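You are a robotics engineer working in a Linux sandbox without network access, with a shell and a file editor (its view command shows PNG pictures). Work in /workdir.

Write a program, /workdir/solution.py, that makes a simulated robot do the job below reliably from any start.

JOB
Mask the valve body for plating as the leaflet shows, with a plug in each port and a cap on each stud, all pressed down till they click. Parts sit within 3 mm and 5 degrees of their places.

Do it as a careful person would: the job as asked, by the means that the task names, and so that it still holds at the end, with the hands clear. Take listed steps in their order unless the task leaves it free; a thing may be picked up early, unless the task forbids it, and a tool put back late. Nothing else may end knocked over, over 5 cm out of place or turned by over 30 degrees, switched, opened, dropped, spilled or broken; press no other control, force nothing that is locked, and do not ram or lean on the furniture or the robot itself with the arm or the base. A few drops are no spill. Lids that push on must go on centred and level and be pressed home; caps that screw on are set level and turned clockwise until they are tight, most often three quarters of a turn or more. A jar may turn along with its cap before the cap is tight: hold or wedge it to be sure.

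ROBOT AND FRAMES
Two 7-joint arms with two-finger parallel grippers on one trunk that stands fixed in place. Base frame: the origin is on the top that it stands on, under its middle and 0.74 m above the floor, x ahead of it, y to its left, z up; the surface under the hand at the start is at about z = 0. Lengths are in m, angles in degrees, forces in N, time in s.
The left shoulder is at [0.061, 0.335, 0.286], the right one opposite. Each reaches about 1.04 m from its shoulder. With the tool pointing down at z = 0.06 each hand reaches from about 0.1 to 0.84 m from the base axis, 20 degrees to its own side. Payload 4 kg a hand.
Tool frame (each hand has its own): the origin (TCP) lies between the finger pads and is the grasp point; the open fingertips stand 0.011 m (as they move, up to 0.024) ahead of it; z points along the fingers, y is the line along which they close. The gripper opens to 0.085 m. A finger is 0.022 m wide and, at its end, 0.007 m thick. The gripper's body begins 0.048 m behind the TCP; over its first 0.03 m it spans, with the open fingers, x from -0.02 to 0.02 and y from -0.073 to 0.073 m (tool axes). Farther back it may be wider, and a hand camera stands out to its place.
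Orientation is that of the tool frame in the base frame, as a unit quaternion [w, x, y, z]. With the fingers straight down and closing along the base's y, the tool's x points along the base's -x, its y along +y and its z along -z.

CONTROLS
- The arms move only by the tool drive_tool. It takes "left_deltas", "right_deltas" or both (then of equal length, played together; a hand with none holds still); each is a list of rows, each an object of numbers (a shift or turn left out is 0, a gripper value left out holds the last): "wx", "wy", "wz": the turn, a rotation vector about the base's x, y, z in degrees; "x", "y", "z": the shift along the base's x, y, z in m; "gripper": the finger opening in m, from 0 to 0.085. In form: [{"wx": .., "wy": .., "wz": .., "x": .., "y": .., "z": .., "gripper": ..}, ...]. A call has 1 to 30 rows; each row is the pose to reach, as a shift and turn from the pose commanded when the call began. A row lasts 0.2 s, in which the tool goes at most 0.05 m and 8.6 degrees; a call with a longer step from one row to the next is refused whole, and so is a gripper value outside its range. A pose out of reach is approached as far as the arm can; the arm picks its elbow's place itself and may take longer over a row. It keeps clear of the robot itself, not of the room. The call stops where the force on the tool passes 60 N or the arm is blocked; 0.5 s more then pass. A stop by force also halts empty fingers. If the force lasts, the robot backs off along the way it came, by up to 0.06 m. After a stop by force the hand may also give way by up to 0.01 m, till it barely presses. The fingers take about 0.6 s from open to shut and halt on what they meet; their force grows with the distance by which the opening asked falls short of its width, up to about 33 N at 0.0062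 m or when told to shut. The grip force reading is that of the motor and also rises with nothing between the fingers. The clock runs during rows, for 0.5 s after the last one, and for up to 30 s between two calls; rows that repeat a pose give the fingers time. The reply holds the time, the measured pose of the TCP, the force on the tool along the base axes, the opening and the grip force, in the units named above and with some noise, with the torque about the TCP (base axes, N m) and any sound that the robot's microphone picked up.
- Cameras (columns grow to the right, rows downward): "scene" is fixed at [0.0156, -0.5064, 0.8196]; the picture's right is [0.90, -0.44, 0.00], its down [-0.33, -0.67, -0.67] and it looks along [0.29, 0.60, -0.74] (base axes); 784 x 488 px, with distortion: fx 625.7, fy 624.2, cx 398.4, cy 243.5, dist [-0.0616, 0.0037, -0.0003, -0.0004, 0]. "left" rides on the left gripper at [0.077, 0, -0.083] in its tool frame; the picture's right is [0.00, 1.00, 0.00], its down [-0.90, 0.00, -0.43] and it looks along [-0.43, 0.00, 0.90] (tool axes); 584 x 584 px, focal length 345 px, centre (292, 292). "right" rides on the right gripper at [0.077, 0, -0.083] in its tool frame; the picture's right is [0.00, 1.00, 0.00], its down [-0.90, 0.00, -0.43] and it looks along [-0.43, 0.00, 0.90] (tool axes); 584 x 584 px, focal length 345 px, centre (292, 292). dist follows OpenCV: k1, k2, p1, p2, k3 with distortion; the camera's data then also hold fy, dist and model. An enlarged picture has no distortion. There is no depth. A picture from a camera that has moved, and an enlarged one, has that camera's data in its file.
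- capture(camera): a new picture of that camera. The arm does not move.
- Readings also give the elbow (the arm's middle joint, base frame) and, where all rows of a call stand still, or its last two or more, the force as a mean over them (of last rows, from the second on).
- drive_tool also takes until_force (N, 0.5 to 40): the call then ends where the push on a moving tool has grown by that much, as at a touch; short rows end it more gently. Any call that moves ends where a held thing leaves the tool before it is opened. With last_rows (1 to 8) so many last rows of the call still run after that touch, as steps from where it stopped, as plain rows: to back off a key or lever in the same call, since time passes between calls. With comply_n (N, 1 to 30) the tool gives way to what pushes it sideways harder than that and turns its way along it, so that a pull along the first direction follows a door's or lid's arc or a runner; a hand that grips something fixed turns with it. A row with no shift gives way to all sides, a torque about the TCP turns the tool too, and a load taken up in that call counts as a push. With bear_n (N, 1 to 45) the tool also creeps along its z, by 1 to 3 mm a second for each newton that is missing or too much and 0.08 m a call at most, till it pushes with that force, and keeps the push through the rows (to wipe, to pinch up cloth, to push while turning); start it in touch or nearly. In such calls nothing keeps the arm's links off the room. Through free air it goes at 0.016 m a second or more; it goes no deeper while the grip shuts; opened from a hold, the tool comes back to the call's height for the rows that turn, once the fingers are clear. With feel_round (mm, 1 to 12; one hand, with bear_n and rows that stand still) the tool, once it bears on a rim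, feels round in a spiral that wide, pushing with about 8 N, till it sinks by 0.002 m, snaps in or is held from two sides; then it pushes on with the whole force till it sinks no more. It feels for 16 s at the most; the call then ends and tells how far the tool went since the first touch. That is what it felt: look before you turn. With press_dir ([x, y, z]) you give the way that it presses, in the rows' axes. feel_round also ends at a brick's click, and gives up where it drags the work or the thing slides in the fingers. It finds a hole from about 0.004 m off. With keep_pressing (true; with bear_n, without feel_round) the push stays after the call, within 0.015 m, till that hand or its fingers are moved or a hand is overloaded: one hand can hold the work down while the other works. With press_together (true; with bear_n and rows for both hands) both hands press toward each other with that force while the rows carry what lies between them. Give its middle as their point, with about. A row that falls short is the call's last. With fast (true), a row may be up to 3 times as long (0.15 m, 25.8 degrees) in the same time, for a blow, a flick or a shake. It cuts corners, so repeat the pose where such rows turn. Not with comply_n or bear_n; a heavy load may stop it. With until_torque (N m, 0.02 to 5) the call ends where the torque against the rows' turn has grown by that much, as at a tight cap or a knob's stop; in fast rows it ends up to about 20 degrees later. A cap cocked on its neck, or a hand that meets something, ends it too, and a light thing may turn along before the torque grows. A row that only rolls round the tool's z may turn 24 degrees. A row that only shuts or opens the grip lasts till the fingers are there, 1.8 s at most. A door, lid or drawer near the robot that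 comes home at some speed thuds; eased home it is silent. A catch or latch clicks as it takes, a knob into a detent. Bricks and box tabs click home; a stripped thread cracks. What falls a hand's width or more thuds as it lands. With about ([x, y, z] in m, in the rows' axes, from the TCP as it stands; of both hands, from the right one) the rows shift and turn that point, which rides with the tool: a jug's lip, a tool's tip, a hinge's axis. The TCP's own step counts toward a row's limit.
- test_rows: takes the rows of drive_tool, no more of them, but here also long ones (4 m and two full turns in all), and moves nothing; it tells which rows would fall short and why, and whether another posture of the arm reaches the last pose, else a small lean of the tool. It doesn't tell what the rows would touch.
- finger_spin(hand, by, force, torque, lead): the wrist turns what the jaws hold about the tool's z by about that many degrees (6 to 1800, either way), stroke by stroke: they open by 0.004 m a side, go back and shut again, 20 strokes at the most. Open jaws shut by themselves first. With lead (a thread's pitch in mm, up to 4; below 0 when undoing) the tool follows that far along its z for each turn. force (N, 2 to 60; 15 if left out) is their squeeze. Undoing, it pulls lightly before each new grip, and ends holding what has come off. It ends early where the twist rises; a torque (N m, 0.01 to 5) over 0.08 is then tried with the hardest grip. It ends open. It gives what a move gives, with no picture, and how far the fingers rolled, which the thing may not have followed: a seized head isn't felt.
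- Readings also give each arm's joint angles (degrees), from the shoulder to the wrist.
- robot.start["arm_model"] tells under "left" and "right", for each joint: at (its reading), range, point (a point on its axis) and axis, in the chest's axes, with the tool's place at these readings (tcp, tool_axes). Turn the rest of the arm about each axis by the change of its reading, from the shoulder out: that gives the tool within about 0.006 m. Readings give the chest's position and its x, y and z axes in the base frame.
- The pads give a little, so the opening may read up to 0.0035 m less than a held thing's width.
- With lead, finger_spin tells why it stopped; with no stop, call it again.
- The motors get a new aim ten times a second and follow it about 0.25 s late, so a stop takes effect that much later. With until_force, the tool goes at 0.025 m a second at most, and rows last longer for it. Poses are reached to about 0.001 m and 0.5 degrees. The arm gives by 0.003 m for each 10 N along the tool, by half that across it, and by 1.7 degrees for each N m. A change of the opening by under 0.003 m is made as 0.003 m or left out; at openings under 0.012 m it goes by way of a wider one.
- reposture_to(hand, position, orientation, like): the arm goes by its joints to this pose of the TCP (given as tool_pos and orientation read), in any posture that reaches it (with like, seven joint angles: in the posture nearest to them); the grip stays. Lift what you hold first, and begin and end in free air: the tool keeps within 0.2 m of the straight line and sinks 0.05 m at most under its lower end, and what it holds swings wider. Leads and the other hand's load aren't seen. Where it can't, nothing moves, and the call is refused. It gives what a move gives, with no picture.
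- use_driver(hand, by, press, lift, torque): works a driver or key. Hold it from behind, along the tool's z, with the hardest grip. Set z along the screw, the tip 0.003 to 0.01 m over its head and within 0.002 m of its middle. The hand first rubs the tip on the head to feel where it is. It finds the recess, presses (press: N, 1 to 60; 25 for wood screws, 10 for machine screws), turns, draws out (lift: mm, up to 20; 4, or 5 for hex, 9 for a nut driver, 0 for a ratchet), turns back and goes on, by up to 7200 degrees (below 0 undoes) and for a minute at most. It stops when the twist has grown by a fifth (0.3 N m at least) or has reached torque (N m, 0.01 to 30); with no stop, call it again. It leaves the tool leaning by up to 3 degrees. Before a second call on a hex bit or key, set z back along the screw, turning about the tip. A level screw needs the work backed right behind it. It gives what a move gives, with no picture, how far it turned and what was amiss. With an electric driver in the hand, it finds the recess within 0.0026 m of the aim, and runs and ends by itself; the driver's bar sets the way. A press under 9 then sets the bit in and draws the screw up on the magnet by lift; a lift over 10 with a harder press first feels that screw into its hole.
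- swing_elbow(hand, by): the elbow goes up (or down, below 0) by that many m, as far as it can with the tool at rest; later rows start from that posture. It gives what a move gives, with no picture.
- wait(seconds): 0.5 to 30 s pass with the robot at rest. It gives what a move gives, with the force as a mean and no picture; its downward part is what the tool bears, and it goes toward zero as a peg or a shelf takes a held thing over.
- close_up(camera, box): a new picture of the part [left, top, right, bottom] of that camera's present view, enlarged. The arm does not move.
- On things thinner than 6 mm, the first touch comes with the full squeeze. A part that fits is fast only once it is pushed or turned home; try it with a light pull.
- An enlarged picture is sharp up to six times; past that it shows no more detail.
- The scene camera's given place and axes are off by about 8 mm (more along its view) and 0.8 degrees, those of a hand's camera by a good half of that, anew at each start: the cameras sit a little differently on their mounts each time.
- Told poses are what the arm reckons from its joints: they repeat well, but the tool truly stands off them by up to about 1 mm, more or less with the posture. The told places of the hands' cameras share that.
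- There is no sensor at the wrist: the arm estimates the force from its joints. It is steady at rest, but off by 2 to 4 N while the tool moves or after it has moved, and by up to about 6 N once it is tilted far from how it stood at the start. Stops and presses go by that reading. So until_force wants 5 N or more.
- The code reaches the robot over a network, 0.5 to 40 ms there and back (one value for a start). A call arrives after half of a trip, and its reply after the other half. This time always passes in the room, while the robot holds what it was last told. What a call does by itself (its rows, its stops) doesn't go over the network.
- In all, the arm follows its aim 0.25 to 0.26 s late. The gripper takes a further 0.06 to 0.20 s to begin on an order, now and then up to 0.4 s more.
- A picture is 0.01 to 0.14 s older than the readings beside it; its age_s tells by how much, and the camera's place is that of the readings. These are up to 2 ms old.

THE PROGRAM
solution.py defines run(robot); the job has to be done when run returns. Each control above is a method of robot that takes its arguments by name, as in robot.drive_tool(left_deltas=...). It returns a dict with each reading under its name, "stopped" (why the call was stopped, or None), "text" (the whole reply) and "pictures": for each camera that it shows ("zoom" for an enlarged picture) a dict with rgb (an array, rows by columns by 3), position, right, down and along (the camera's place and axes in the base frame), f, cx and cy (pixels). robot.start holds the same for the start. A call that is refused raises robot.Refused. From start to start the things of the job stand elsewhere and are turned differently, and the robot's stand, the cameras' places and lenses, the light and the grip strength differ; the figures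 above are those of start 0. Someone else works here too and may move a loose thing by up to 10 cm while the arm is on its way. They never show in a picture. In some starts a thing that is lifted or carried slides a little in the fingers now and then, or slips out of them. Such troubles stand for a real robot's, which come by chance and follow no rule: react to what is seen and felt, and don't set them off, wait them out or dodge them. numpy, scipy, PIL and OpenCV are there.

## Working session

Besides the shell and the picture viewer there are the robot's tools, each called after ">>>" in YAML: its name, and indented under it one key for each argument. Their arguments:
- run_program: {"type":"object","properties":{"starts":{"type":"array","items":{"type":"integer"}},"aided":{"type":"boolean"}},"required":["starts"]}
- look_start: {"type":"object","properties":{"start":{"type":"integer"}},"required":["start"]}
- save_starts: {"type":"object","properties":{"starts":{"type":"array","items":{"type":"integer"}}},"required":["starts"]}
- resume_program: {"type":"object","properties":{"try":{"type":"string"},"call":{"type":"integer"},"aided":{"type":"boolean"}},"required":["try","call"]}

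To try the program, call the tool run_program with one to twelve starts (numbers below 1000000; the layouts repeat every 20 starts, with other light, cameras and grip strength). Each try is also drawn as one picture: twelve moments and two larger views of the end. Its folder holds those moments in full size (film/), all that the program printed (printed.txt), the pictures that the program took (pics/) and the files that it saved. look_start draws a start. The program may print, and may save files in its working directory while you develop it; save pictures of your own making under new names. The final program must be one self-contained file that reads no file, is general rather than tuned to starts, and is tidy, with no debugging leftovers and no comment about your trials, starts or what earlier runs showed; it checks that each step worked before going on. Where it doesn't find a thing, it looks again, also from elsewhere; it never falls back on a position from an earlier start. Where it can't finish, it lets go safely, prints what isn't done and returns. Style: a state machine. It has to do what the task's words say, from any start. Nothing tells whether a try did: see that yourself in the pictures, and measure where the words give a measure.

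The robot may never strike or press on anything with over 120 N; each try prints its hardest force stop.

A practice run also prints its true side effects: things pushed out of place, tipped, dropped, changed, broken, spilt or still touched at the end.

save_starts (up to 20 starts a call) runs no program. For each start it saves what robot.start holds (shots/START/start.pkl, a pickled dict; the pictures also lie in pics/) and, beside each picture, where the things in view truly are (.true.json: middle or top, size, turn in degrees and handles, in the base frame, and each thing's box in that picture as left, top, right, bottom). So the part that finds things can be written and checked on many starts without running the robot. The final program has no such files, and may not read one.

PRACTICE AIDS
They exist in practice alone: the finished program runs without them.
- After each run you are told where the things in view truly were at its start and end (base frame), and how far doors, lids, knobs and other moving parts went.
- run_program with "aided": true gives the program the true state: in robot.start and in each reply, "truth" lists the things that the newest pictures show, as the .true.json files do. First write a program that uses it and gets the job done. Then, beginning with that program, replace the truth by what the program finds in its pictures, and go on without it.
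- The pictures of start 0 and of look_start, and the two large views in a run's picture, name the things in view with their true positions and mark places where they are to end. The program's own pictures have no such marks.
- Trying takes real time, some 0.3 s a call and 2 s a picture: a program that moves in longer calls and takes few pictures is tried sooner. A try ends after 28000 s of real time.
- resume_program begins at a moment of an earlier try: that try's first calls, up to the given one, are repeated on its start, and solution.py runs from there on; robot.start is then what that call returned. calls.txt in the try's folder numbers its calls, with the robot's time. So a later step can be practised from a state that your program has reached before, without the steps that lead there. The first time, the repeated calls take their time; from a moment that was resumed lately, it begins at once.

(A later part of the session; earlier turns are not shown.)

>>> run_program:
  starts: [73,77,75,76,72,60,61,62,63,64,65,66]

```text
start 73: the program ran to its end; ended at 772 s after 429 calls; force stops 0; side effects: none; picture: runs/017_start73/film.png
truly, at the start (base frame, m): valve body middle [0.159, -0.003, 0.032], turned 151.0 degrees; large masking plug middle [0.286, 0.057, 0.01], turned -59.0 degrees; large masking plug middle [0.349, -0.035, 0.01], turned 126.0 degrees; small masking plug middle [0.245, 0.246, 0.009], turned -92.0 degrees; masking cap middle [0.132, -0.153, 0.009], turned 132.0 degrees; masking cap middle [0.303, -0.043, 0.009], turned -46.0 degrees; masking cap middle [0.353, -0.179, 0.009], turned 61.0 degrees; masking leaflet middle [0.51, -0.065, 0.133], turned -83.0 degrees; thumb nut middle [0.317, 0.356, 0.026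], turned -90.0 degrees; rod cap middle [0.317, 0.412, 0.028], turned -90.0 degrees; cap board middle [0.23, -0.17, 0.012], turned -90.0 degrees; thumb nut middle [0.255, 0.356, 0.026], turned -90.0 degrees; bearing bush middle [0.317, 0.468, 0.017], turned -90.0 degrees; contact disc middle [0.255, 0.412, 0.022], turned -90.0 degrees; contact rod middle [0.317, 0.524, 0.074], turned -90.0 degrees; plug holder middle [0.245, 0.15, 0.011], turned -90.0 degrees
truly, at the end (base frame, m): valve body middle [0.159, -0.003, 0.032], turned 151.0 degrees; large masking plug middle [0.133, -0.013, 0.049], turned 92.0 degrees; large masking plug middle [0.185, 0.007, 0.049], turned 103.0 degrees; small masking plug middle [0.197, -0.047, 0.049], turned 71.0 degrees; small masking plug middle [0.154, 0.024, 0.049], turned -144.0 degrees; masking cap middle [0.217, -0.011, 0.056], turned -83.0 degrees; masking cap middle [0.102, 0.005, 0.056], turned -91.0 degrees; masking cap middle [0.122, 0.041, 0.056], turned -139.0 degrees; plug holder middle [0.245, 0.15, 0.011], turned -90.0 degrees; cap board middle [0.23, -0.17, 0.012], turned -90.0 degrees; orange plug middle [0.24, -0.433, 0.007], turned 90.0 degrees; thumb nut middle [0.193, 0.356, 0.026], turned -90.0 degrees; thumb nut middle [0.255, 0.356, 0.026], turned -90.0 degrees; red plug middle [0.32, -0.403, 0.007], turned 90.0 degrees; masking leaflet middle [0.51, -0.065, 0.133], turned -83.0 degrees; thumb nut middle [0.317, 0.356, 0.026], turned -90.0 degrees
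The valve body is masked.

start 77: the program ran to its end; ended at 905 s after 519 calls; force stops 0; side effects: none; picture: runs/017_start77/film.png
truly, at the start (base frame, m): valve body middle [0.229, -0.295, 0.032], turned -180.0 degrees; large masking plug middle [0.227, 0.273, 0.01], turned -124.0 degrees; large masking plug middle [0.125, 0.004, 0.01], turned -122.0 degrees; small masking plug middle [0.18, 0.078, 0.008], turned -40.0 degrees; small masking plug middle [0.209, 0.014, 0.008], turned -4.0 degrees; masking cap middle [0.276, 0.04, 0.009], turned -31.0 degrees; masking cap middle [0.342, -0.212, 0.009], turned 165.0 degrees; masking cap middle [0.2, -0.024, 0.009], turned 24.0 degrees; masking leaflet middle [0.518, 0.056, 0.133], turned -100.0 degrees; cap board middle [0.23, -0.17, 0.012], turned -90.0 degrees; plug holder middle [0.245, 0.15, 0.011], turned -90.0 degrees; red plug middle [0.32, -0.403, 0.007], turned 90.0 degrees; orange plug middle [0.24, -0.433, 0.007], turned 90.0 degrees
truly, at the end (base frame, m): valve body middle [0.229, -0.295, 0.032], turned -180.0 degrees; large masking plug middle [0.247, -0.274, 0.049], turned 157.0 degrees; large masking plug middle [0.211, -0.316, 0.049], turned -63.0 degrees; small masking plug middle [0.211, -0.274, 0.049], turned -113.0 degrees; small masking plug middle [0.283, -0.316, 0.049], turned 121.0 degrees; masking cap middle [0.175, -0.316, 0.056], turned 41.0 degrees; masking cap middle [0.283, -0.274, 0.056], turned 124.0 degrees; masking cap middle [0.175, -0.274, 0.056], turned -166.0 degrees; black plug middle [0.16, -0.383, 0.007], turned 90.0 degrees; cap board middle [0.23, -0.17, 0.012], turned -90.0 degrees; orange plug middle [0.24, -0.433, 0.007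], turned 90.0 degrees; red plug middle [0.32, -0.403, 0.007], turned 90.0 degrees
PICK: the right hand didn't get hold of the cap
ALIGN: the left hand found no way
The valve body is masked.

start 75: the program ran to its end; ended at 711 s after 405 calls; force stops 0; side effects: none; picture: runs/017_start75/film.png
truly, at the start (base frame, m): valve body middle [0.204, -0.072, 0.032], turned 110.0 degrees; large masking plug middle [0.345, -0.09, 0.01], turned -146.0 degrees; large masking plug middle [0.407, -0.185, 0.01], turned -105.0 degrees; small masking plug middle [0.327, -0.145, 0.008], turned 149.0 degrees; small masking plug middle [0.296, 0.187, 0.008], turned -65.0 degrees; masking cap middle [0.15, -0.219, 0.009], turned 115.0 degrees; masking cap middle [0.348, 0.01, 0.009], turned 30.0 degrees; masking cap middle [0.387, 0.045, 0.009], turned -163.0 degrees; masking leaflet middle [0.577, -0.038, 0.133], turned -81.0 degrees; thumb nut middle [0.367, 0.306, 0.026], turned -90.0 degrees; cap board middle [0.28, -0.22, 0.012], turned -90.0 degrees; thumb nut middle [0.305, 0.306, 0.026], turned -90.0 degrees; plug holder middle [0.295, 0.1, 0.011], turned -90.0 degrees; rod cap middle [0.367, 0.362, 0.028], turned -90.0 degrees; thumb nut middle [0.243, 0.306, 0.026], turned -90.0 degrees; contact disc middle [0.305, 0.362, 0.022], turned -90.0 degrees
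truly, at the end (base frame, m): valve body middle [0.204, -0.072, 0.032], turned 110.0 degrees; large masking plug middle [0.178, -0.062, 0.049], turned -110.0 degrees; large masking plug middle [0.23, -0.081, 0.049], turned 99.0 degrees; small masking plug middle [0.203, -0.13, 0.049], turned 5.0 degrees; small masking plug middle [0.218, -0.048, 0.049], turned 2.0 degrees; masking cap middle [0.243, -0.115, 0.056], turned -132.0 degrees; masking cap middle [0.166, -0.029, 0.056], turned -133.0 degrees; masking cap middle [0.205, -0.014, 0.056], turned 11.0 degrees; plug holder middle [0.295, 0.1, 0.011], turned -90.0 degrees; barrel gear wheel middle [0.29, 0.64, 0.065], turned -90.0 degrees; cap board middle [0.28, -0.22, 0.012], turned -90.0 degrees; spacer middle [0.243, 0.474, 0.026], turned -90.0 degrees; contact rod middle [0.367, 0.474, 0.074], turned -90.0 degrees; punched panel middle [0.332, 0.81, 0.053], turned -90.0 degrees; contact disc middle [0.305, 0.474, 0.022], turned -90.0 degrees; spacer middle [0.243, 0.418, 0.026], turned -90.0 degrees
The valve body is masked.

start 76: the program ran to its end; ended at 811 s after 451 calls; force stops 0; side effects: none; picture: runs/017_start76/film.png
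truly, at the start (base frame, m): valve body middle [0.273, 0.01, 0.032], turned -88.0 degrees; large masking plug middle [0.146, -0.116, 0.01], turned 170.0 degrees; large masking plug middle [0.209, 0.313, 0.01], turned -153.0 degrees; small masking plug middle [0.356, 0.026, 0.009], turned -55.0 degrees; small masking plug middle [0.13, 0.171, 0.008], turned -115.0 degrees; masking cap middle [0.251, -0.166, 0.009], turned 38.0 degrees; masking cap middle [0.377, -0.087, 0.009], turned 156.0 degrees; masking cap middle [0.147, 0.092, 0.009], turned -39.0 degrees; contact rod middle [0.367, 0.574, 0.074], turned -90.0 degrees; rod cap middle [0.367, 0.462, 0.028], turned -90.0 degrees; thumb nut middle [0.367, 0.406, 0.026], turned -90.0 degrees; masking leaflet middle [0.549, 0.008, 0.133], turned -81.0 degrees; bearing bush middle [0.367, 0.518, 0.017], turned -90.0 degrees; contact disc middle [0.305, 0.462, 0.022], turned -90.0 degrees; thumb nut middle [0.305, 0.406, 0.026], turned -90.0 degrees; contact disc middle [0.305, 0.518, 0.022], turned -90.0 degrees
truly, at the end (base frame, m): valve body middle [0.273, 0.01, 0.032], turned -88.0 degrees; large masking plug middle [0.295, -0.008, 0.049], turned 59.0 degrees; large masking plug middle [0.252, 0.027, 0.049], turned -101.0 degrees; small masking plug middle [0.293, 0.064, 0.049], turned -11.0 degrees; small masking plug middle [0.253, -0.009, 0.049], turned -25.0 degrees; masking cap middle [0.254, -0.045, 0.056], turned -163.0 degrees; masking cap middle [0.251, 0.063, 0.056], turned -165.0 degrees; masking cap middle [0.296, -0.044, 0.056], turned -154.0 degrees; cap board middle [0.28, -0.12, 0.012], turned -90.0 degrees; contact rod middle [0.367, 0.574, 0.074], turned -90.0 degrees; contact disc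 middle [0.305, 0.574, 0.022], turned -90.0 degrees; masking leaflet middle [0.549, 0.008, 0.133], turned -81.0 degrees; contact disc middle [0.305, 0.518, 0.022], turned -90.0 degrees; spacer middle [0.243, 0.462, 0.026], turned -90.0 degrees; plug holder middle [0.295, 0.2, 0.011], turned -90.0 degrees; parts board middle [0.305, 0.49, 0.013], turned -90.0 degrees
PICK: the left hand didn't get hold of the cap
The valve body is masked.

start 72: the program ran to its end; ended at 778 s after 431 calls; force stops 0; side effects: none; picture: runs/017_start72/film.png
truly, at the start (base frame, m): valve body middle [0.19, -0.083, 0.032], turned -2.0 degrees; large masking plug middle [0.358, -0.178, 0.01], turned 21.0 degrees; large masking plug middle [0.009, 0.101, 0.01], turned -39.0 degrees; small masking plug middle [0.301, -0.048, 0.008], turned 128.0 degrees; small masking plug middle [0.301, -0.003, 0.009], turned -115.0 degrees; masking cap middle [0.333, -0.107, 0.009], turned 80.0 degrees; masking cap middle [0.299, -0.156, 0.009], turned 12.0 degrees; masking cap middle [0.114, -0.207, 0.009], turned -121.0 degrees; masking leaflet middle [0.531, -0.08, 0.133], turned -98.0 degrees; plug holder middle [0.245, 0.1, 0.011], turned -90.0 degrees; cap board middle [0.23, -0.22, 0.012], turned -90.0 degrees; thumb nut middle [0.317, 0.306, 0.026], turned -90.0 degrees; red plug middle [0.32, -0.453, 0.007], turned 90.0 degrees; thumb nut middle [0.255, 0.306, 0.026], turned -90.0 degrees; orange plug middle [0.24, -0.483, 0.007], turned 90.0 degrees; black plug middle [0.16, -0.433, 0.007], turned 90.0 degrees
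truly, at the end (base frame, m): valve body middle [0.19, -0.083, 0.032], turned -2.0 degrees; large masking plug middle [0.209, -0.063, 0.049], turned 116.0 degrees; large masking plug middle [0.171, -0.104, 0.049], turned -2.0 degrees; small masking plug middle [0.137, -0.06, 0.049], turned 39.0 degrees; small masking plug middle [0.207, -0.105, 0.049], turned 37.0 degrees; masking cap middle [0.245, -0.064, 0.056], turned 116.0 degrees; masking cap middle [0.136, -0.102, 0.056], turned -70.0 degrees; masking cap middle [0.243, -0.106, 0.056], turned -100.0 degrees; cap board middle [0.23, -0.22, 0.012], turned -90.0 degrees; barrel gear wheel middle [0.24, 0.64, 0.065], turned -90.0 degrees; plug holder middle [0.245, 0.1, 0.011], turned -90.0 degrees; contact rod middle [0.317, 0.474, 0.074], turned -90.0 degrees; masking leaflet middle [0.531, -0.08, 0.133], turned -98.0 degrees; spacer middle [0.193, 0.474, 0.026], turned -90.0 degrees; contact disc middle [0.255, 0.474, 0.022], turned -90.0 degrees; spacer middle [0.193, 0.418, 0.026], turned -90.0 degrees
The valve body is masked.

start 60: the program ran to its end; ended at 751 s after 432 calls; force stops 0; side effects: none; picture: runs/017_start60/film.png
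truly, at the start (base frame, m): valve body middle [0.173, -0.079, 0.032], turned 45.0 degrees; large masking plug middle [0.331, -0.006, 0.01], turned 162.0 degrees; large masking plug middle [0.186, 0.174, 0.01], turned 136.0 degrees; small masking plug middle [0.304, 0.165, 0.008], turned 20.0 degrees; small masking plug middle [0.414, -0.065, 0.008], turned 3.0 degrees; masking cap middle [0.217, 0.039, 0.009], turned 64.0 degrees; masking cap middle [0.342, -0.066, 0.009], turned 144.0 degrees; masking cap middle [0.271, 0.032, 0.009], turned 127.0 degrees; thumb nut middle [0.367, 0.306, 0.026], turned -90.0 degrees; plug holder middle [0.295, 0.1, 0.011], turned -90.0 degrees; masking leaflet middle [0.573, -0.095, 0.133], turned -96.0 degrees; thumb nut middle [0.305, 0.306, 0.026], turned -90.0 degrees; rod cap middle [0.367, 0.362, 0.028], turned -90.0 degrees; thumb nut middle [0.243, 0.306, 0.026], turned -90.0 degrees; contact disc middle [0.305, 0.362, 0.022], turned -90.0 degrees; cap board middle [0.28, -0.22, 0.012], turned -90.0 degrees
truly, at the end (base frame, m): valve body middle [0.173, -0.079, 0.032], turned 45.0 degrees; large masking plug middle [0.171, -0.051, 0.049], turned -10.0 degrees; large masking plug middle [0.175, -0.106, 0.049], turned -153.0 degrees; small masking plug middle [0.201, -0.081, 0.049], turned -72.0 degrees; small masking plug middle [0.12, -0.102, 0.049], turned -83.0 degrees; masking cap middle [0.15, -0.132, 0.056], turned -31.0 degrees; masking cap middle [0.196, -0.026, 0.056], turned 157.0 degrees; masking cap middle [0.226, -0.055, 0.056], turned -28.0 degrees; plug holder middle [0.295, 0.1, 0.011], turned -90.0 degrees; cap board middle [0.28, -0.22, 0.012], turned -90.0 degrees; barrel gear wheel middle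 [0.29, 0.64, 0.065], turned -90.0 degrees; punched panel middle [0.23, 0.81, 0.053], turned -90.0 degrees; punched panel middle [0.264, 0.81, 0.053], turned -90.0 degrees; spacer middle [0.243, 0.474, 0.026], turned -90.0 degrees; punched panel middle [0.298, 0.81, 0.053], turned -90.0 degrees; contact rod middle [0.367, 0.474, 0.074], turned -90.0 degrees
PICK: the right hand didn't get hold of the cap
The valve body is masked.

start 61: the program ran to its end; ended at 873 s after 505 calls; force stops 0; side effects: none; picture: runs/017_start61/film.png
truly, at the start (base frame, m): valve body middle [0.26, -0.01, 0.032], turned -90.0 degrees; large masking plug middle [0.137, -0.009, 0.01], turned -43.0 degrees; small masking plug middle [0.11, 0.073, 0.009], turned 124.0 degrees; small masking plug middle [0.174, -0.058, 0.008], turned 60.0 degrees; masking cap middle [0.278, -0.158, 0.009], turned 153.0 degrees; masking cap middle [0.183, -0.201, 0.009], turned 134.0 degrees; masking cap middle [0.331, 0.046, 0.009], turned -120.0 degrees; masking leaflet middle [0.566, -0.081, 0.133], turned -91.0 degrees; cap board middle [0.375, -0.189, 0.012], turned -90.0 degrees; plug holder middle [0.295, 0.15, 0.011], turned -90.0 degrees; thumb nut middle [0.367, 0.356, 0.026], turned -90.0 degrees; thumb nut middle [0.305, 0.356, 0.026], turned -90.0 degrees; red plug middle [0.37, -0.403, 0.007], turned 90.0 degrees; rod cap middle [0.367, 0.412, 0.028], turned -90.0 degrees; thumb nut middle [0.243, 0.356, 0.026], turned -90.0 degrees; contact disc middle [0.305, 0.412, 0.022], turned -90.0 degrees
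truly, at the end (base frame, m): valve body middle [0.26, -0.01, 0.032], turned -90.0 degrees; large masking plug middle [0.281, -0.028, 0.049], turned -131.0 degrees; large masking plug middle [0.239, 0.008, 0.049], turned -110.0 degrees; small masking plug middle [0.239, -0.028, 0.049], turned -52.0 degrees; small masking plug middle [0.281, 0.044, 0.049], turned -29.0 degrees; masking cap middle [0.239, 0.044, 0.056], turned 79.0 degrees; masking cap middle [0.281, -0.064, 0.056], turned -157.0 degrees; masking cap middle [0.239, -0.064, 0.056], turned 38.0 degrees; cap board middle [0.375, -0.189, 0.012], turned -90.0 degrees; contact rod middle [0.367, 0.524, 0.074], turned -90.0 degrees; plug holder middle [0.295, 0.15, 0.011], turned -90.0 degrees; masking leaflet middle [0.566, -0.081, 0.133], turned -91.0 degrees; contact disc middle [0.305, 0.468, 0.022], turned -90.0 degrees; spacer middle [0.243, 0.412, 0.026], turned -90.0 degrees; parts board middle [0.305, 0.44, 0.013], turned -90.0 degrees; bearing bush middle [0.367, 0.468, 0.017], turned -90.0 degrees
PICK: the left hand didn't get hold of the cap
HAND_OVER: the cap can't be made out in the fingers
The valve body is masked.

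start 62: the program ran to its end; ended at 899 s after 490 calls; force stops 0; side effects: none; picture: runs/017_start62/film.png
truly, at the start (base frame, m): valve body middle [0.237, -0.123, 0.032], turned -52.0 degrees; large masking plug middle [0.053, -0.142, 0.01], turned -145.0 degrees; large masking plug middle [0.068, 0.135, 0.01], turned -170.0 degrees; small masking plug middle [0.244, 0.114, 0.009], turned -61.0 degrees; small masking plug middle [0.313, 0.154, 0.009], turned -122.0 degrees; masking cap middle [0.347, -0.277, 0.009], turned 22.0 degrees; masking cap middle [0.126, -0.124, 0.009], turned -75.0 degrees; masking cap middle [0.264, -0.327, 0.009], turned -107.0 degrees; masking leaflet middle [0.514, -0.09, 0.133], turned -99.0 degrees; thumb nut middle [0.317, 0.256, 0.026], turned -90.0 degrees; rod cap middle [0.317, 0.312, 0.028], turned -90.0 degrees; thumb nut middle [0.255, 0.256, 0.026], turned -90.0 degrees; contact disc middle [0.255, 0.312, 0.022], turned -90.0 degrees; plug holder middle [0.245, 0.05, 0.011], turned -90.0 degrees; bearing bush middle [0.317, 0.368, 0.017], turned -90.0 degrees; contact rod middle [0.317, 0.424, 0.074], turned -90.0 degrees
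truly, at the end (base frame, m): valve body middle [0.237, -0.123, 0.032], turned -52.0 degrees; large masking plug middle [0.265, -0.125, 0.049], turned 76.0 degrees; large masking plug middle [0.209, -0.122, 0.049], turned 95.0 degrees; small masking plug middle [0.231, -0.15, 0.049], turned -12.0 degrees; small masking plug middle [0.221, -0.068, 0.049], turned 1.0 degrees; masking cap middle [0.286, -0.153, 0.056], turned 1.0 degrees; masking cap middle [0.187, -0.093, 0.056], turned 64.0 degrees; masking cap middle [0.253, -0.179, 0.056], turned -158.0 degrees; cap board middle [0.23, -0.27, 0.012], turned -90.0 degrees; barrel gear wheel middle [0.24, 0.59, 0.065], turned -90.0 degrees; masking leaflet middle [0.514, -0.09, 0.133], turned -99.0 degrees; plug holder middle [0.245, 0.05, 0.011], turned -90.0 degrees; contact rod middle [0.317, 0.424, 0.074], turned -90.0 degrees; spacer middle [0.193, 0.424, 0.026], turned -90.0 degrees; contact disc middle [0.255, 0.424, 0.022], turned -90.0 degrees; spacer middle [0.193, 0.368, 0.026], turned -90.0 degrees
PICK: the left hand didn't get hold of the small plug
The valve body is masked.

start 63: the program ran to its end; ended at 949 s after 518 calls; force stops 0; side effects: none; picture: runs/017_start63/film.png
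truly, at the start (base frame, m): valve body middle [0.18, -0.081, 0.032], turned 18.0 degrees; large masking plug middle [0.356, -0.098, 0.01], turned 70.0 degrees; large masking plug middle [0.094, 0.093, 0.01], turned -144.0 degrees; small masking plug middle [0.161, 0.076, 0.008], turned -27.0 degrees; small masking plug middle [0.247, 0.192, 0.008], turned -21.0 degrees; masking cap middle [0.355, -0.298, 0.009], turned 7.0 degrees; masking cap middle [0.209, -0.271, 0.009], turned -144.0 degrees; masking cap middle [0.302, 0.01, 0.009], turned -75.0 degrees; masking leaflet middle [0.557, -0.148, 0.133], turned -98.0 degrees; plug holder middle [0.295, 0.1, 0.011], turned -90.0 degrees; thumb nut middle [0.367, 0.306, 0.026], turned -90.0 degrees; cap board middle [0.28, -0.22, 0.012], turned -90.0 degrees; thumb nut middle [0.305, 0.306, 0.026], turned -90.0 degrees; rod cap middle [0.367, 0.362, 0.028], turned -90.0 degrees; thumb nut middle [0.243, 0.306, 0.026], turned -90.0 degrees; contact disc middle [0.305, 0.362, 0.022], turned -90.0 degrees
truly, at the end (base frame, m): valve body middle [0.18, -0.081, 0.032], turned 18.0 degrees; large masking plug middle [0.191, -0.055, 0.049], turned 163.0 degrees; large masking plug middle [0.169, -0.106, 0.049], turned -39.0 degrees; small masking plug middle [0.122, -0.078, 0.049], turned 71.0 degrees; small masking plug middle [0.204, -0.095, 0.049], turned 82.0 degrees; masking cap middle [0.238, -0.084, 0.056], turned 79.0 degrees; masking cap middle [0.225, -0.044, 0.056], turned -108.0 degrees; masking cap middle [0.135, -0.117, 0.056], turned -171.0 degrees; cap board middle [0.28, -0.22, 0.012], turned -90.0 degrees; plug holder middle [0.295, 0.1, 0.011], turned -90.0 degrees; masking leaflet middle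 [0.557, -0.148, 0.133], turned -98.0 degrees; orange plug middle [0.29, -0.483, 0.007], turned 90.0 degrees; black plug middle [0.21, -0.433, 0.007], turned 90.0 degrees; red plug middle [0.37, -0.453, 0.007], turned 90.0 degrees
HAND_OVER: the right hand was stopped: stopped (right hand): the held thing left the tool; the commanded pose is now the measured one
HAND_OVER: the cap sits too badly in the fingers to be handed over
The valve body is masked.

start 64: the program ran to its end; ended at 733 s after 442 calls; force stops 0; side effects: none; picture: runs/017_start64/film.png
truly, at the start (base frame, m): valve body middle [0.26, -0.06, 0.032], turned -90.0 degrees; large masking plug middle [0.103, -0.091, 0.01], turned -160.0 degrees; large masking plug middle [0.341, 0.053, 0.01], turned -61.0 degrees; small masking plug middle [0.338, 0.003, 0.009], turned 119.0 degrees; small masking plug middle [0.349, -0.117, 0.008], turned 33.0 degrees; masking cap middle [0.38, -0.166, 0.009], turned -131.0 degrees; masking cap middle [0.384, -0.035, 0.009], turned -17.0 degrees; masking cap middle [0.189, -0.046, 0.009], turned -171.0 degrees; masking leaflet middle [0.541, -0.084, 0.133], turned -98.0 degrees; plug holder middle [0.295, 0.1, 0.011], turned -90.0 degrees; cap board middle [0.28, -0.22, 0.012], turned -90.0 degrees; thumb nut middle [0.367, 0.306, 0.026], turned -90.0 degrees; red plug middle [0.37, -0.453, 0.007], turned 90.0 degrees; thumb nut middle [0.305, 0.306, 0.026], turned -90.0 degrees; rod cap middle [0.367, 0.362, 0.028], turned -90.0 degrees; thumb nut middle [0.243, 0.306, 0.026], turned -90.0 degrees
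truly, at the end (base frame, m): valve body middle [0.26, -0.06, 0.032], turned -90.0 degrees; large masking plug middle [0.239, -0.042, 0.049], turned 57.0 degrees; large masking plug middle [0.281, -0.078, 0.049], turned -131.0 degrees; small masking plug middle [0.239, -0.078, 0.049], turned 127.0 degrees; small masking plug middle [0.281, -0.006, 0.049], turned 143.0 degrees; masking cap middle [0.239, -0.114, 0.056], turned -29.0 degrees; masking cap middle [0.281, -0.114, 0.056], turned -151.0 degrees; masking cap middle [0.239, -0.006, 0.056], turned -164.0 degrees; cap board middle [0.28, -0.22, 0.012], turned -90.0 degrees; plug holder middle [0.295, 0.1, 0.011], turned -90.0 degrees; masking leaflet middle [0.541, -0.084, 0.133], turned -98.0 degrees; orange plug middle [0.29, -0.483, 0.007], turned 90.0 degrees; black plug middle [0.21, -0.433, 0.007], turned 90.0 degrees; red plug middle [0.37, -0.453, 0.007], turned 90.0 degrees
HAND_OVER: the cap is held by its closed end
The valve body is masked.

start 65: the program ran to its end; ended at 733 s after 426 calls; force stops 0; side effects: none; picture: runs/017_start65/film.png
truly, at the start (base frame, m): valve body middle [0.26, 0.04, 0.032], turned -90.0 degrees; large masking plug middle [0.346, -0.009, 0.01], turned -146.0 degrees; large masking plug middle [0.138, -0.032, 0.01], turned -51.0 degrees; small masking plug middle [0.397, -0.089, 0.008], turned 122.0 degrees; small masking plug middle [0.347, 0.058, 0.008], turned -124.0 degrees; masking cap middle [0.184, 0.094, 0.009], turned -101.0 degrees; masking cap middle [0.184, -0.173, 0.009], turned 70.0 degrees; masking cap middle [0.363, -0.211, 0.009], turned 180.0 degrees; masking leaflet middle [0.569, 0.062, 0.133], turned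 -82.0 degrees; plug holder middle [0.295, 0.2, 0.011], turned -90.0 degrees; red plug middle [0.37, -0.353, 0.007], turned 90.0 degrees; cap board middle [0.28, -0.12, 0.012], turned -90.0 degrees; orange plug middle [0.29, -0.383, 0.007], turned 90.0 degrees; black plug middle [0.21, -0.333, 0.007], turned 90.0 degrees; rod cap middle [0.367, 0.462, 0.028], turned -90.0 degrees
truly, at the end (base frame, m): valve body middle [0.26, 0.04, 0.032], turned -90.0 degrees; large masking plug middle [0.281, 0.022, 0.049], turned -109.0 degrees; large masking plug middle [0.239, 0.058, 0.049], turned -103.0 degrees; small masking plug middle [0.239, 0.022, 0.049], turned -31.0 degrees; small masking plug middle [0.281, 0.094, 0.049], turned -48.0 degrees; masking cap middle [0.239, 0.094, 0.056], turned 36.0 degrees; masking cap middle [0.281, -0.014, 0.056], turned -152.0 degrees; masking cap middle [0.239, -0.014, 0.056], turned 13.0 degrees; cap board middle [0.28, -0.12, 0.012], turned -90.0 degrees; plug holder middle [0.295, 0.2, 0.011], turned -90.0 degrees; masking leaflet middle [0.569, 0.062, 0.133], turned -82.0 degrees; black plug middle [0.21, -0.333, 0.007], turned 90.0 degrees; orange plug middle [0.29, -0.383, 0.007], turned 90.0 degrees
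PICK: the right hand didn't get hold of the cap
The valve body is masked.

start 66: the program ran to its end; ended at 791 s after 442 calls; force stops 0; side effects: none; picture: runs/017_start66/film.png
truly, at the start (base frame, m): valve body middle [0.287, 0.094, 0.032], turned -143.0 degrees; large masking plug middle [0.067, 0.228, 0.01], turned -66.0 degrees; large masking plug middle [0.202, 0.348, 0.01], turned 134.0 degrees; small masking plug middle [0.124, 0.136, 0.009], turned 142.0 degrees; small masking plug middle [0.334, -0.044, 0.008], turned 65.0 degrees; masking cap middle [0.1, -0.103, 0.009], turned -81.0 degrees; masking cap middle [0.154, 0.043, 0.009], turned 95.0 degrees; masking cap middle [0.138, -0.143, 0.009], turned -133.0 degrees; thumb nut middle [0.317, 0.456, 0.026], turned -90.0 degrees; masking leaflet middle [0.501, 0.173, 0.133], turned -94.0 degrees; rod cap middle [0.317, 0.512, 0.028], turned -90.0 degrees; cap board middle [0.23, -0.07, 0.012], turned -90.0 degrees; contact rod middle [0.317, 0.624, 0.074], turned -90.0 degrees; thumb nut middle [0.255, 0.456, 0.026], turned -90.0 degrees; bearing bush middle [0.317, 0.568, 0.017], turned -90.0 degrees; parts board middle [0.255, 0.54, 0.013], turned -90.0 degrees
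truly, at the end (base frame, m): valve body middle [0.287, 0.094, 0.032], turned -143.0 degrees; large masking plug middle [0.285, 0.067, 0.049], turned -3.0 degrees; large masking plug middle [0.288, 0.122, 0.049], turned -177.0 degrees; small masking plug middle [0.26, 0.1, 0.049], turned -94.0 degrees; small masking plug middle [0.342, 0.11, 0.049], turned -94.0 degrees; masking cap middle [0.256, 0.045, 0.056], turned 150.0 degrees; masking cap middle [0.317, 0.144, 0.056], turned -50.0 degrees; masking cap middle [0.231, 0.079, 0.056], turned 104.0 degrees; cap board middle [0.23, -0.07, 0.012], turned -90.0 degrees; plug holder middle [0.245, 0.25, 0.011], turned -90.0 degrees; spacer middle [0.193, 0.568, 0.026], turned -90.0 degrees; contact disc middle [0.255, 0.568, 0.022], turned -90.0 degrees; spacer middle [0.193, 0.512, 0.026], turned -90.0 degrees; masking leaflet middle [0.501, 0.173, 0.133], turned -94.0 degrees; parts board middle [0.255, 0.54, 0.013], turned -90.0 degrees; barrel gear wheel middle [0.24, 0.79, 0.065], turned -90.0 degrees
The valve body is masked.
```

```bash
cd /workdir; cat dev/ev.sh; for s in 77 61 63 64; do echo "#### $s"; grep -n -B14 -A3 "SETBACK" runs/017_start$s/log.txt | cut -c1-230 | head -70; done
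```

```text
grep -n "INJECT\|SETBACK\|^== SURVEY\|^== TAMP\|^== PUT_DOWN\|REFUSED\|Traceback\|passed\|blocked" $1/log.txt | cut -c1-190
#### 77
565-== PICK site 5 left call 343 real 723
566-   #344 repos l t614 [248.9 227.4 315.8] F [0.4, 0.4, 1.1] w25.6    q [ 19 -17   0 119  -6  72   5]
567-   #345 repos l t617 [214.6 428.6 327.8] F [2.5, 0.3, 0.8] w25.6    q [-40 -16   0 116  -3  81  17]
568-   #346 repos l t619 [180.  630.5 340. ] F [1.1, 1.3, -0.3] w25.6    q [-61   2   6  98   0  79   0]
569-   #347 repos r t622 [ 249.9 -394.3  324.5] F [1.2, -1.4, -1.7] w31.7    q [-20 -14   0 115   0  79   1]
570-   #348 repos r t625 [ 320.2 -159.6  310.1] F [0.8, -0.6, -0.6] w31.7    q [ 24   1  -8 104   0  73   0]
571-   #349 repos r t627 [210.5 -18.6 206.5] F [-0.2, -0.1, 0.2] w31.7    q [ 62  12  -1 112   0  55 -40]
572-   #351 drive r t629 [210.7 -18.  105.2] F [0.6, 0.9, -0.4] w28.4    q 
573-   #352 close_up right
574-   fit_part cap m0.97 mid [200.29 -23.29   8.62] axis [-0.91 -0.4   0.01] low -0.0 d [ 0.5  -0.16 -0.02] (0.0s)
575-   faces_right_way True (0.1s)
576-   #353 drive r t632 [211.3 -18.2  57.4] F [-0.4, -0.2, -1.0] w28.4 {'until_force': 10}   q 
577-   #354 drive r t634 [211.  -18.1  26.6] F [0.8, -0.4, -1.4] w28.4 {'until_force': 10}   q 
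578-   #355 drive r t635 [210.9 -18.   26.6] F [0.8, -0.3, -1.4] w0.0    q 
579:!! SETBACK pick Setback the right hand didn't get hold of the cap
580-== RECOVER site 5 right call 355 real 741
581-   #357 drive r t637 [211.  -19.1 210.2] F [-0.3, 0.3, -1.1] w0.0    q 
582-== CHOOSE site 5 right call 357 real 742
--
627-   #385 close_up right
628-   #386 close_up left
629-   fit_part cap m1.00 mid [301.03 -40.17 183.12] axis [0.25 0.42 0.87] low 167.3 d [ 0.12 -0.04  0.06] (0.0s)
630-   measure_held HELD front [-0.45 -0.06 39.73] axis [ 0.03  0.01 -1.  ] m1.00 (0.1s)
631-   #388 drive r t680 [ 312.1 -160.2  224.9] F [2.0, -1.7, -2.8] w31.7    q 
632-   #389 repos r t683 [ 246.  -395.7  282.9] F [2.6, -1.3, -0.6] w31.7    q [-47   5   1 115 -18  87 -29]
633-   #390 repos r t685 [ 180.1 -630.4  340.1] F [1.4, -0.3, -1.2] w31.7    q [-56   1  12  98   0  79   0]
634-== ALIGN site 5 left call 390 real 809
635-   #391 repos l t687 [ 240.6 -172.5  212.7] F [1.4, 0.8, -0.4] w13.7    q [ 62  28  -1  89 -13  53 -42]
636-   #392 REFUSED reposture_to it found no way there; nothing moved
637-   #393 repos l t689 [280.5  -5.9 261.7] F [1.4, 1.6, -0.1] w13.7    q [ 50  12   0 101  -7  62 -24]
638-   #394 repos l t691 [320.3 160.3 310.5] F [0.3, 1.0, -0.6] w13.7    q [ 37   0   5 105   0  73   0]
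639-   #395 repos l t693 [247.5 -78.6 265.1] F [0.9, 1.0, 0.6] w13.7    q [ 63  20  -2  88   1  69 -32]
640-   #396 REFUSED reposture_to it found no way there; nothing moved
641:!! SETBACK align Setback the left hand found no way
642-== RECOVER site 5 left call 396 real 829
643-== PUT_DOWN site 5 left call 396 real 829
644-   #397 repos l t696 [239.4  48.9 302.6] F [1.1, 2.7, 0.4] w13.7    q [ 53  -3  -3 112   0  59   1]
#### 61
437-   fit_part cap m1.00 mid [373.49   0.31   9.35] axis [-1.    0.01 -0.03] low 0.5 d [-0.23  0.11 -0.03] (0.0s)
438-   fit_part cap m0.96 mid [373.89   0.11   9.33] axis [-1.    0.02 -0.03] low 0.5 d [ 0.17 -0.1  -0.05] (0.0s)
439-   find_part cap m0.98 mid [373.72   0.21   8.85] axis [-1.    0.02 -0.03] low 0.0 (0.5s)
440-== PLAN site 4 left call 262 real 576
441-   best_grasp left cost 0.0 w17 open29 lean 0 mid [-11.99   0.    18.08] axis [-1.   -0.    0.03] (0.2s)
442-== PICK site 4 left call 262 real 576
443-   #263 repos l t481 [386.   -0.  206.4] F [-0.4, -0.7, -1.2] w31.2    q [ 45  26   0  91   0  62 -44]
444-   #265 drive l t482 [385.    0.2 105. ] F [-0.2, -0.9, -0.6] w28.1    q 
445-   #266 close_up left
446-   fit_part cap m1.00 mid [373.59   0.48   8.78] axis [-1.    0.01 -0.03] low -0.1 d [-0.13  0.27 -0.07] (0.0s)
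447-   faces_right_way True (0.1s)
448-   #267 drive l t485 [386.   -0.2  57.2] F [0.1, 0.5, -1.2] w28.1 {'until_force': 10}   q 
449-   #268 drive l t487 [385.4   0.8  27. ] F [0.4, -0.4, 0.5] w28.1 {'until_force': 10}   q 
450-   #269 drive l t489 [385.3   0.8  27. ] F [0.1, -0.4, 0.4] w0.0    q 
451:!! SETBACK pick Setback the left hand didn't get hold of the cap
452-== RECOVER site 4 left call 269 real 586
453-   #271 drive l t490 [384.8   1.2 210.4] F [0.1, 0.8, -0.9] w0.0    q 
454-== CHOOSE site 4 left call 271 real 588
--
703-   #426 drive l t761 [376.4  10.9  26.9] F [-0.3, -0.4, -0.2] w28.9    q 
704-   #427 drive l t762 [376.4  10.9  26.8] F [0.0, -0.2, 0.0] w12.9    q 
705-   #428 drive l t764 [376.6  11.2  57.2] F [0.1, 0.1, -0.4] w12.9 {'until_force': 15}   q 
706-   #429 drive l t766 [375.1  11.7 207.3] F [0.3, -0.4, -1.1] w12.9    q 
707-== HAND_OVER site 6 left call 429 real 943
708-   #430 repos l t772 [306.3 114.4 204.6] F [-2.0, -1.6, -1.6] w12.5    q [-13  32   0 136 -65  70 -27]
709-   #431 drive l t773 [300.3  60.  180.3] F [-0.5, -2.0, -1.8] w12.5    q 
710-   #432 repos r t775 [ 233.1 -432.3  334.3] F [-1.4, 1.1, 0.2] w25.5    q [-37  -8   0 109  -4  87  -8]
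711-   #433 repos r t777 [ 285.2 -235.4  329.7] F [-0.5, 0.8, 0.8] w25.5    q [ -5  -3  -3 110 -19  84 -19]
712-   #434 repos r t779 [338.1 -38.5 324.6] F [-1.6, 1.4, 0.2] w25.5    q [ 20  11  -2  98 -32  74 -16]
713-   #435 drive r t780 [317.1   5.4 242.8] F [0.0, 0.0, 0.4] w30.8    q 
714-   #436 close_up left
715-   #437 close_up right
716-   fit_part cap m0.07 mid [300.72  39.28 188.73] axis [ 0.23 -0.4   0.89] low 172.7 d [-0.33  0.25  5.43] (0.0s)
717:!! SETBACK hand_over Setback the cap can't be made out in the fingers
718-== RECOVER site 6 left call 437 real 966
719-   #439 drive r t782 [332.4 -27.6 302.8] F [-1.6, 0.9, 0.1] w30.4    q 
720-   #441 drive l t783 [307.6 123.8 209.6] F [-1.7, -0.7, -3.1] w12.5    q 
#### 63
117-   #60 repos r t150 [324.2 -48.7 254.9] F [0.3, -0.3, 0.3] w85.1    q [ 49  12  -2 103   8  62  61]
118-   #61 repos r t155 [334.1 -61.3 207.7] F [-0.6, -0.9, 1.2] w85.1    q [ 49  21  -4 101  12  65 138]
119-   #63 drive r t156 [341.1 -82.6 107.3] F [-0.6, 0.2, 2.0] w35.2    q 
120-   #64 close_up right
121-   fit_part large plug m1.00 mid [355.65 -98.2   10.44] axis [ 0.92  0.3  -0.23] low 0.1 d [-0.17  0.32  0.13] (0.0s)
122-   #65 drive r t159 [344.3 -91.2  61.2] F [-1.1, 0.5, 1.4] w35.2 {'until_force': 10}   q 
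123-   #66 drive r t161 [346.  -96.   31.1] F [-1.2, 0.7, 1.0] w35.2 {'until_force': 10}   q 
124-   #67 drive r t162 [346.3 -97.4  31.9] F [-1.1, 0.6, 1.2] w35.2    q 
125-   #68 drive r t163 [346.3 -97.4  31.8] F [-1.1, 0.6, 1.1] w19.2    q 
126-   #69 drive r t165 [344.  -91.1  61.1] F [0.8, 0.0, 0.6] w19.2 {'until_force': 15}   q 
127-   #70 drive r t167 [334.  -60.7 207.5] F [-1.5, -1.4, 0.3] w19.2    q 
128-== HAND_OVER site 0 right call 70 real 155
129-   #71 repos r t170 [324.4 -78.3 206.1] F [0.5, -0.4, 0.7] w19.2    q [ 34   9   1 118 -17  45  76]
130-   #72 repos r t172 [315.  -87.  199.7] F [1.4, 0.1, 0.7] w0.0  stopped (right hand): the held thing left the tool; the commanded pose is n ['heard: thud', 'stopped (right hand): the held thing left the tool; the commanded pos
131:!! SETBACK hand_over Setback the right hand was stopped: stopped (right hand): the held thing left the tool; the commanded pose is now the measured one
132-== RECOVER site 0 right call 72 real 161
133-   #74 drive r t174 [ 318.  -102.3  268.1] F [1.2, 0.8, 1.8] w0.0    q 
134-== CHOOSE site 0 right call 74 real 162
--
705-   #440 drive r t829 [ 366.7 -296.5   57.1] F [-0.4, 0.6, -0.6] w13.6 {'until_force': 15}   q 
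706-   #441 drive r t831 [ 366.2 -296.5  207.6] F [0.3, -0.1, 0.3] w13.6    q 
707-== HAND_OVER site 6 right call 441 real 1005
708-   #442 repos r t834 [ 336.3 -205.5  205.9] F [0.5, -0.2, 0.3] w15.2    q [ -6  11   1 125 -38  58 -12]
709-   #443 repos r t836 [ 306.8 -114.4  204.7] F [0.0, -0.2, 1.7] w13.1    q [-12  32   1 136 -66  70 -27]
710-   #444 drive r t837 [299.3 -59.9 179.4] F [1.8, -0.2, 0.8] w13.1    q 
711-   #445 repos l t839 [232.7 430.3 336.1] F [-0.4, 0.1, -1.2] w31.7    q [-38  -8  -1 109  -4  87  -9]
712-   #446 repos l t841 [285.8 231.4 331.6] F [-0.7, -0.9, -0.8] w31.7    q [  0  -3  -2 108 -17  84 -23]
713-   #447 repos l t843 [338.2  31.7 327.2] F [-1.6, -0.5, 0.5] w31.7    q [ 24  12   0  96 -30  75 -20]
714-   #448 drive l t844 [316.5  -7.9 244.2] F [-1.8, -1.1, 0.7] w31.7    q 
715-   #449 close_up right
716-   #450 close_up left
717-   fit_part cap m0.88 mid [298.75 -43.86 176.56] axis [0.23 0.36 0.9 ] low 160.5 d [-1.02 -4.89 -5.42] (0.0s)
718-   measure_held HELD front [ 9.7  -0.5  16.89] axis [-1.    0.01 -0.07] m0.88 (0.1s)
719:!! SETBACK hand_over Setback the cap sits too badly in the fingers to be handed over
720-== RECOVER site 6 right call 450 real 1030
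721-   #452 drive l t846 [333.1  21.5 306.1] F [-2.0, -2.6, -0.1] w31.7    q 
722-   #454 drive r t847 [ 307.7 -123.2  210.6] F [2.4, 0.9, 1.0] w13.1    q 
#### 64
608-   #366 drive r t613 [ 387.  -158.1   57. ] F [0.2, -0.2, 0.4] w13.6 {'until_force': 15}   q 
609-   #367 drive r t614 [ 386.9 -158.5  207. ] F [0.8, -1.5, 0.8] w13.6    q 
610-== HAND_OVER site 6 right call 367 real 792
611-   #368 repos r t618 [ 346.8 -136.5  205.9] F [-0.6, -1.0, 1.5] w13.6    q [  6  12   2 124 -43  53   0]
612-   #369 repos r t620 [ 306.3 -114.1  204.2] F [-2.2, 0.1, 1.3] w13.6    q [-12  32   0 136 -65  70 -26]
613-   #370 drive r t621 [299.7 -60.4 180.5] F [-0.6, -1.3, 0.7] w13.6    q 
614-   #371 repos l t623 [233.5 424.4 338.5] F [-1.3, 0.6, 0.1] w30.4    q [-33  -9   0 110  -3  87 -12]
615-   #372 repos l t626 [287.  220.2 337.5] F [-0.1, 0.8, -0.8] w30.4    q [  3  -3  -3 106 -14  84 -29]
616-   #373 repos l t628 [341.   15.7 336.6] F [0.2, 0.9, -1.2] w30.4    q [ 29  14  -1  88 -24  79 -28]
617-   #374 drive l t629 [317.6 -15.3 250.2] F [-0.6, 0.2, -1.6] w30.8    q 
618-   #375 close_up right
619-   #376 close_up left
620-   fit_part cap m0.89 mid [301.03 -39.   184.94] axis [0.23 0.42 0.88] low 168.8 d [0.16 1.09 0.75] (0.0s)
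621-   measure_held HELD front [ 0.75 -0.16 17.75] axis [-1.    0.01 -0.01] m0.89 (0.1s)
622:!! SETBACK hand_over Setback the cap is held by its closed end
623-== RECOVER site 6 right call 376 real 810
624-   #378 drive l t630 [334.8   8.2 314.2] F [-0.6, 0.5, -1.9] w30.4    q 
625-   #380 drive r t632 [ 307.5 -124.   209.7] F [-0.7, -0.1, 1.4] w13.6    q 
```

View /workdir/runs/017_start63/film.png

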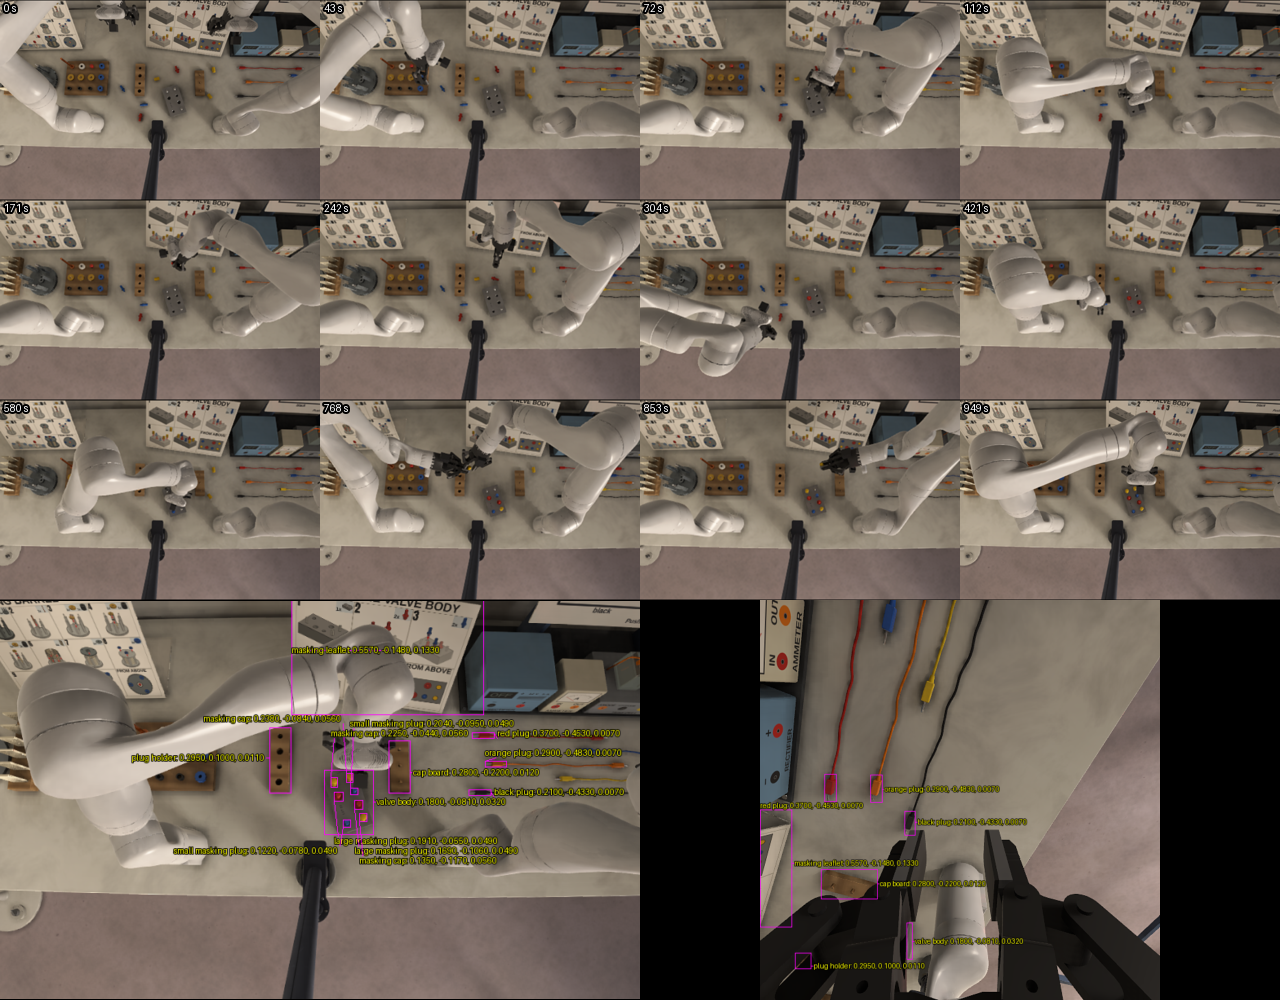

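```bash
cd /workdir && for s in 77 76 60 61 62 65; do echo "#### $s"; awk '/find_part|SETBACK|^== PICK|^== SURVEY|^== PUT_DOWN|best_grasp/ {print NR": "$0}' runs/017_start$s/log.txt | grep -B3 -A5 "didn't get hold" | cut -c1-170; done
```

```text
#### 77
562:    find_part cap m0.99 mid [199.79 -23.12   8.64] axis [-0.91 -0.41  0.01] low 0.0 (0.5s)
564:    best_grasp right cost 0.5 w17 open29 lean 0 mid [-12.    -0.    18.29] axis [-1.   -0.   -0.01] (0.4s)
565: == PICK site 5 left call 343 real 723
579: !! SETBACK pick Setback the right hand didn't get hold of the cap
597:    find_part cap m1.00 mid [276.33  39.52   8.79] axis [-0.85  0.52  0.02] low 0.0 (0.4s)
599:    best_grasp right cost 0.0 w17 open29 lean 0 mid [-12.    -0.    18.14] axis [-1.   -0.   -0.02] (0.4s)
600: == PICK site 5 right call 362 real 749
641: !! SETBACK align Setback the left hand found no way
643: == PUT_DOWN site 5 left call 396 real 829
#### 76
618:    find_part cap m0.93 mid [ 249.02 -166.42    8.85] axis [-0.78 -0.62 -0.03] low 0.0 (0.6s)
620:    best_grasp left cost 13.5 w17 open24 lean 0 mid [17.   -0.   18.08] axis [-1.   -0.    0.03] (1.0s)
621: == PICK site 6 right call 378 real 824
634: !! SETBACK pick Setback the left hand didn't get hold of the cap
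659:    find_part cap m0.95 mid [ 176.17 -179.47    8.89] axis [-0.95 -0.32 -0.04] low 0.0 (0.5s)
661:    best_grasp left cost 0.5 w17 open29 lean 0 mid [-11.99   0.    18.04] axis [-1.    0.    0.04] (0.2s)
662: == PICK site 6 right call 402 real 882
#### 60
484:    find_part cap m0.95 mid [271.01  32.29   8.51] axis [ 0.6 -0.8  0. ] low 0.0 (0.5s)
486:    best_grasp right cost 0.5 w17 open29 lean 0 mid [-12.     0.    18.42] axis [-1. -0. -0.] (0.2s)
487: == PICK site 5 left call 292 real 627
501: !! SETBACK pick Setback the right hand didn't get hold of the cap
519:    find_part cap m0.96 mid [341.41 -66.29   8.82] axis [ 0.6   0.8  -0.03] low 0.0 (0.5s)
521:    best_grasp right cost 0.0 w17 open29 lean 0 mid [-12.    -0.    18.11] axis [-1.    0.    0.03] (0.2s)
522: == PICK site 5 right call 311 real 658
602:    find_part cap m0.98 mid [286.49 -39.59   8.71] axis [ 0.33 -0.94 -0.02] low 0.0 (0.5s)
604:    best_grasp left cost 10.0 w28 open40 lean 0 mid [ 0.   -0.   17.67] axis [ 0.   -1.    0.02] (0.3s)
#### 61
439:    find_part cap m0.98 mid [373.72   0.21   8.85] axis [-1.    0.02 -0.03] low 0.0 (0.5s)
441:    best_grasp left cost 0.0 w17 open29 lean 0 mid [-11.99   0.    18.08] axis [-1.   -0.    0.03] (0.2s)
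442: == PICK site 4 left call 262 real 576
451: !! SETBACK pick Setback the left hand didn't get hold of the cap
474:    find_part cap m0.93 mid [ 278.17 -158.98    8.53] axis [ 0.45  0.89 -0.  ] low 0.0 (0.5s)
476:    best_grasp right cost 0.6 w17 open29 lean 0 mid [-16.    -0.    18.41] axis [-1. -0.  0.] (0.2s)
477: == PICK site 4 right call 281 real 608
562:    find_part cap m1.00 mid [ 182.65 -201.26    9.07] axis [ 0.7  -0.72  0.04] low 0.0 (0.4s)
564:    best_grasp left cost 0.5 w17 open29 lean 0 mid [-11.99  -0.    17.87] axis [-1.   -0.   -0.04] (0.2s)
#### 62
263:    find_part small plug m0.97 mid [243.77 113.35   8.58] axis [ 0.48 -0.86 -0.14] low 0.0 (0.5s)
265:    best_grasp left cost 0.6 w18 open30 lean 0 mid [-8.95  0.   18.33] axis [-0.99  0.    0.14] (0.3s)
266: == PICK site 2 left call 158 real 325
276: !! SETBACK pick Setback the left hand didn't get hold of the small plug
294:    find_part small plug m0.96 mid [312.88 153.68   8.52] axis [-0.99  0.08 -0.12] low 0.0 (0.6s)
296:    best_grasp left cost 0.6 w18 open30 lean 0 mid [-8.96  0.   18.39] axis [-0.99  0.    0.12] (0.3s)
297: == PICK site 2 left call 175 real 359
377:    find_part small plug m0.98 mid [184.75 215.06   8.51] axis [ 0.99 -0.04 -0.14] low 0.0 (0.5s)
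379:    best_grasp right cost 16.7 w42 open54 lean 12 mid [-7.   -0.   20.13] axis [ 0.03 -0.99  0.14] (0.6s)
#### 65
601:    find_part cap m1.00 mid [ 363.42 -211.76    8.91] axis [ 1.   -0.02 -0.03] low 0.0 (0.5s)
603:    best_grasp right cost 0.0 w17 open29 lean 0 mid [-11.99  -0.    18.03] axis [-1.   -0.    0.03] (0.2s)
604: == PICK site 6 right call 361 real 777
614: !! SETBACK pick Setback the right hand didn't get hold of the cap
636:    find_part cap m1.00 mid [ 321.16 -238.09    8.77] axis [ 0.8  -0.6  -0.02] low 0.0 (0.5s)
638:    best_grasp right cost 0.0 w17 open29 lean 0 mid [-12.    -0.    18.17] axis [-1.   -0.    0.02] (0.2s)
639: == PICK site 6 right call 379 real 804
```

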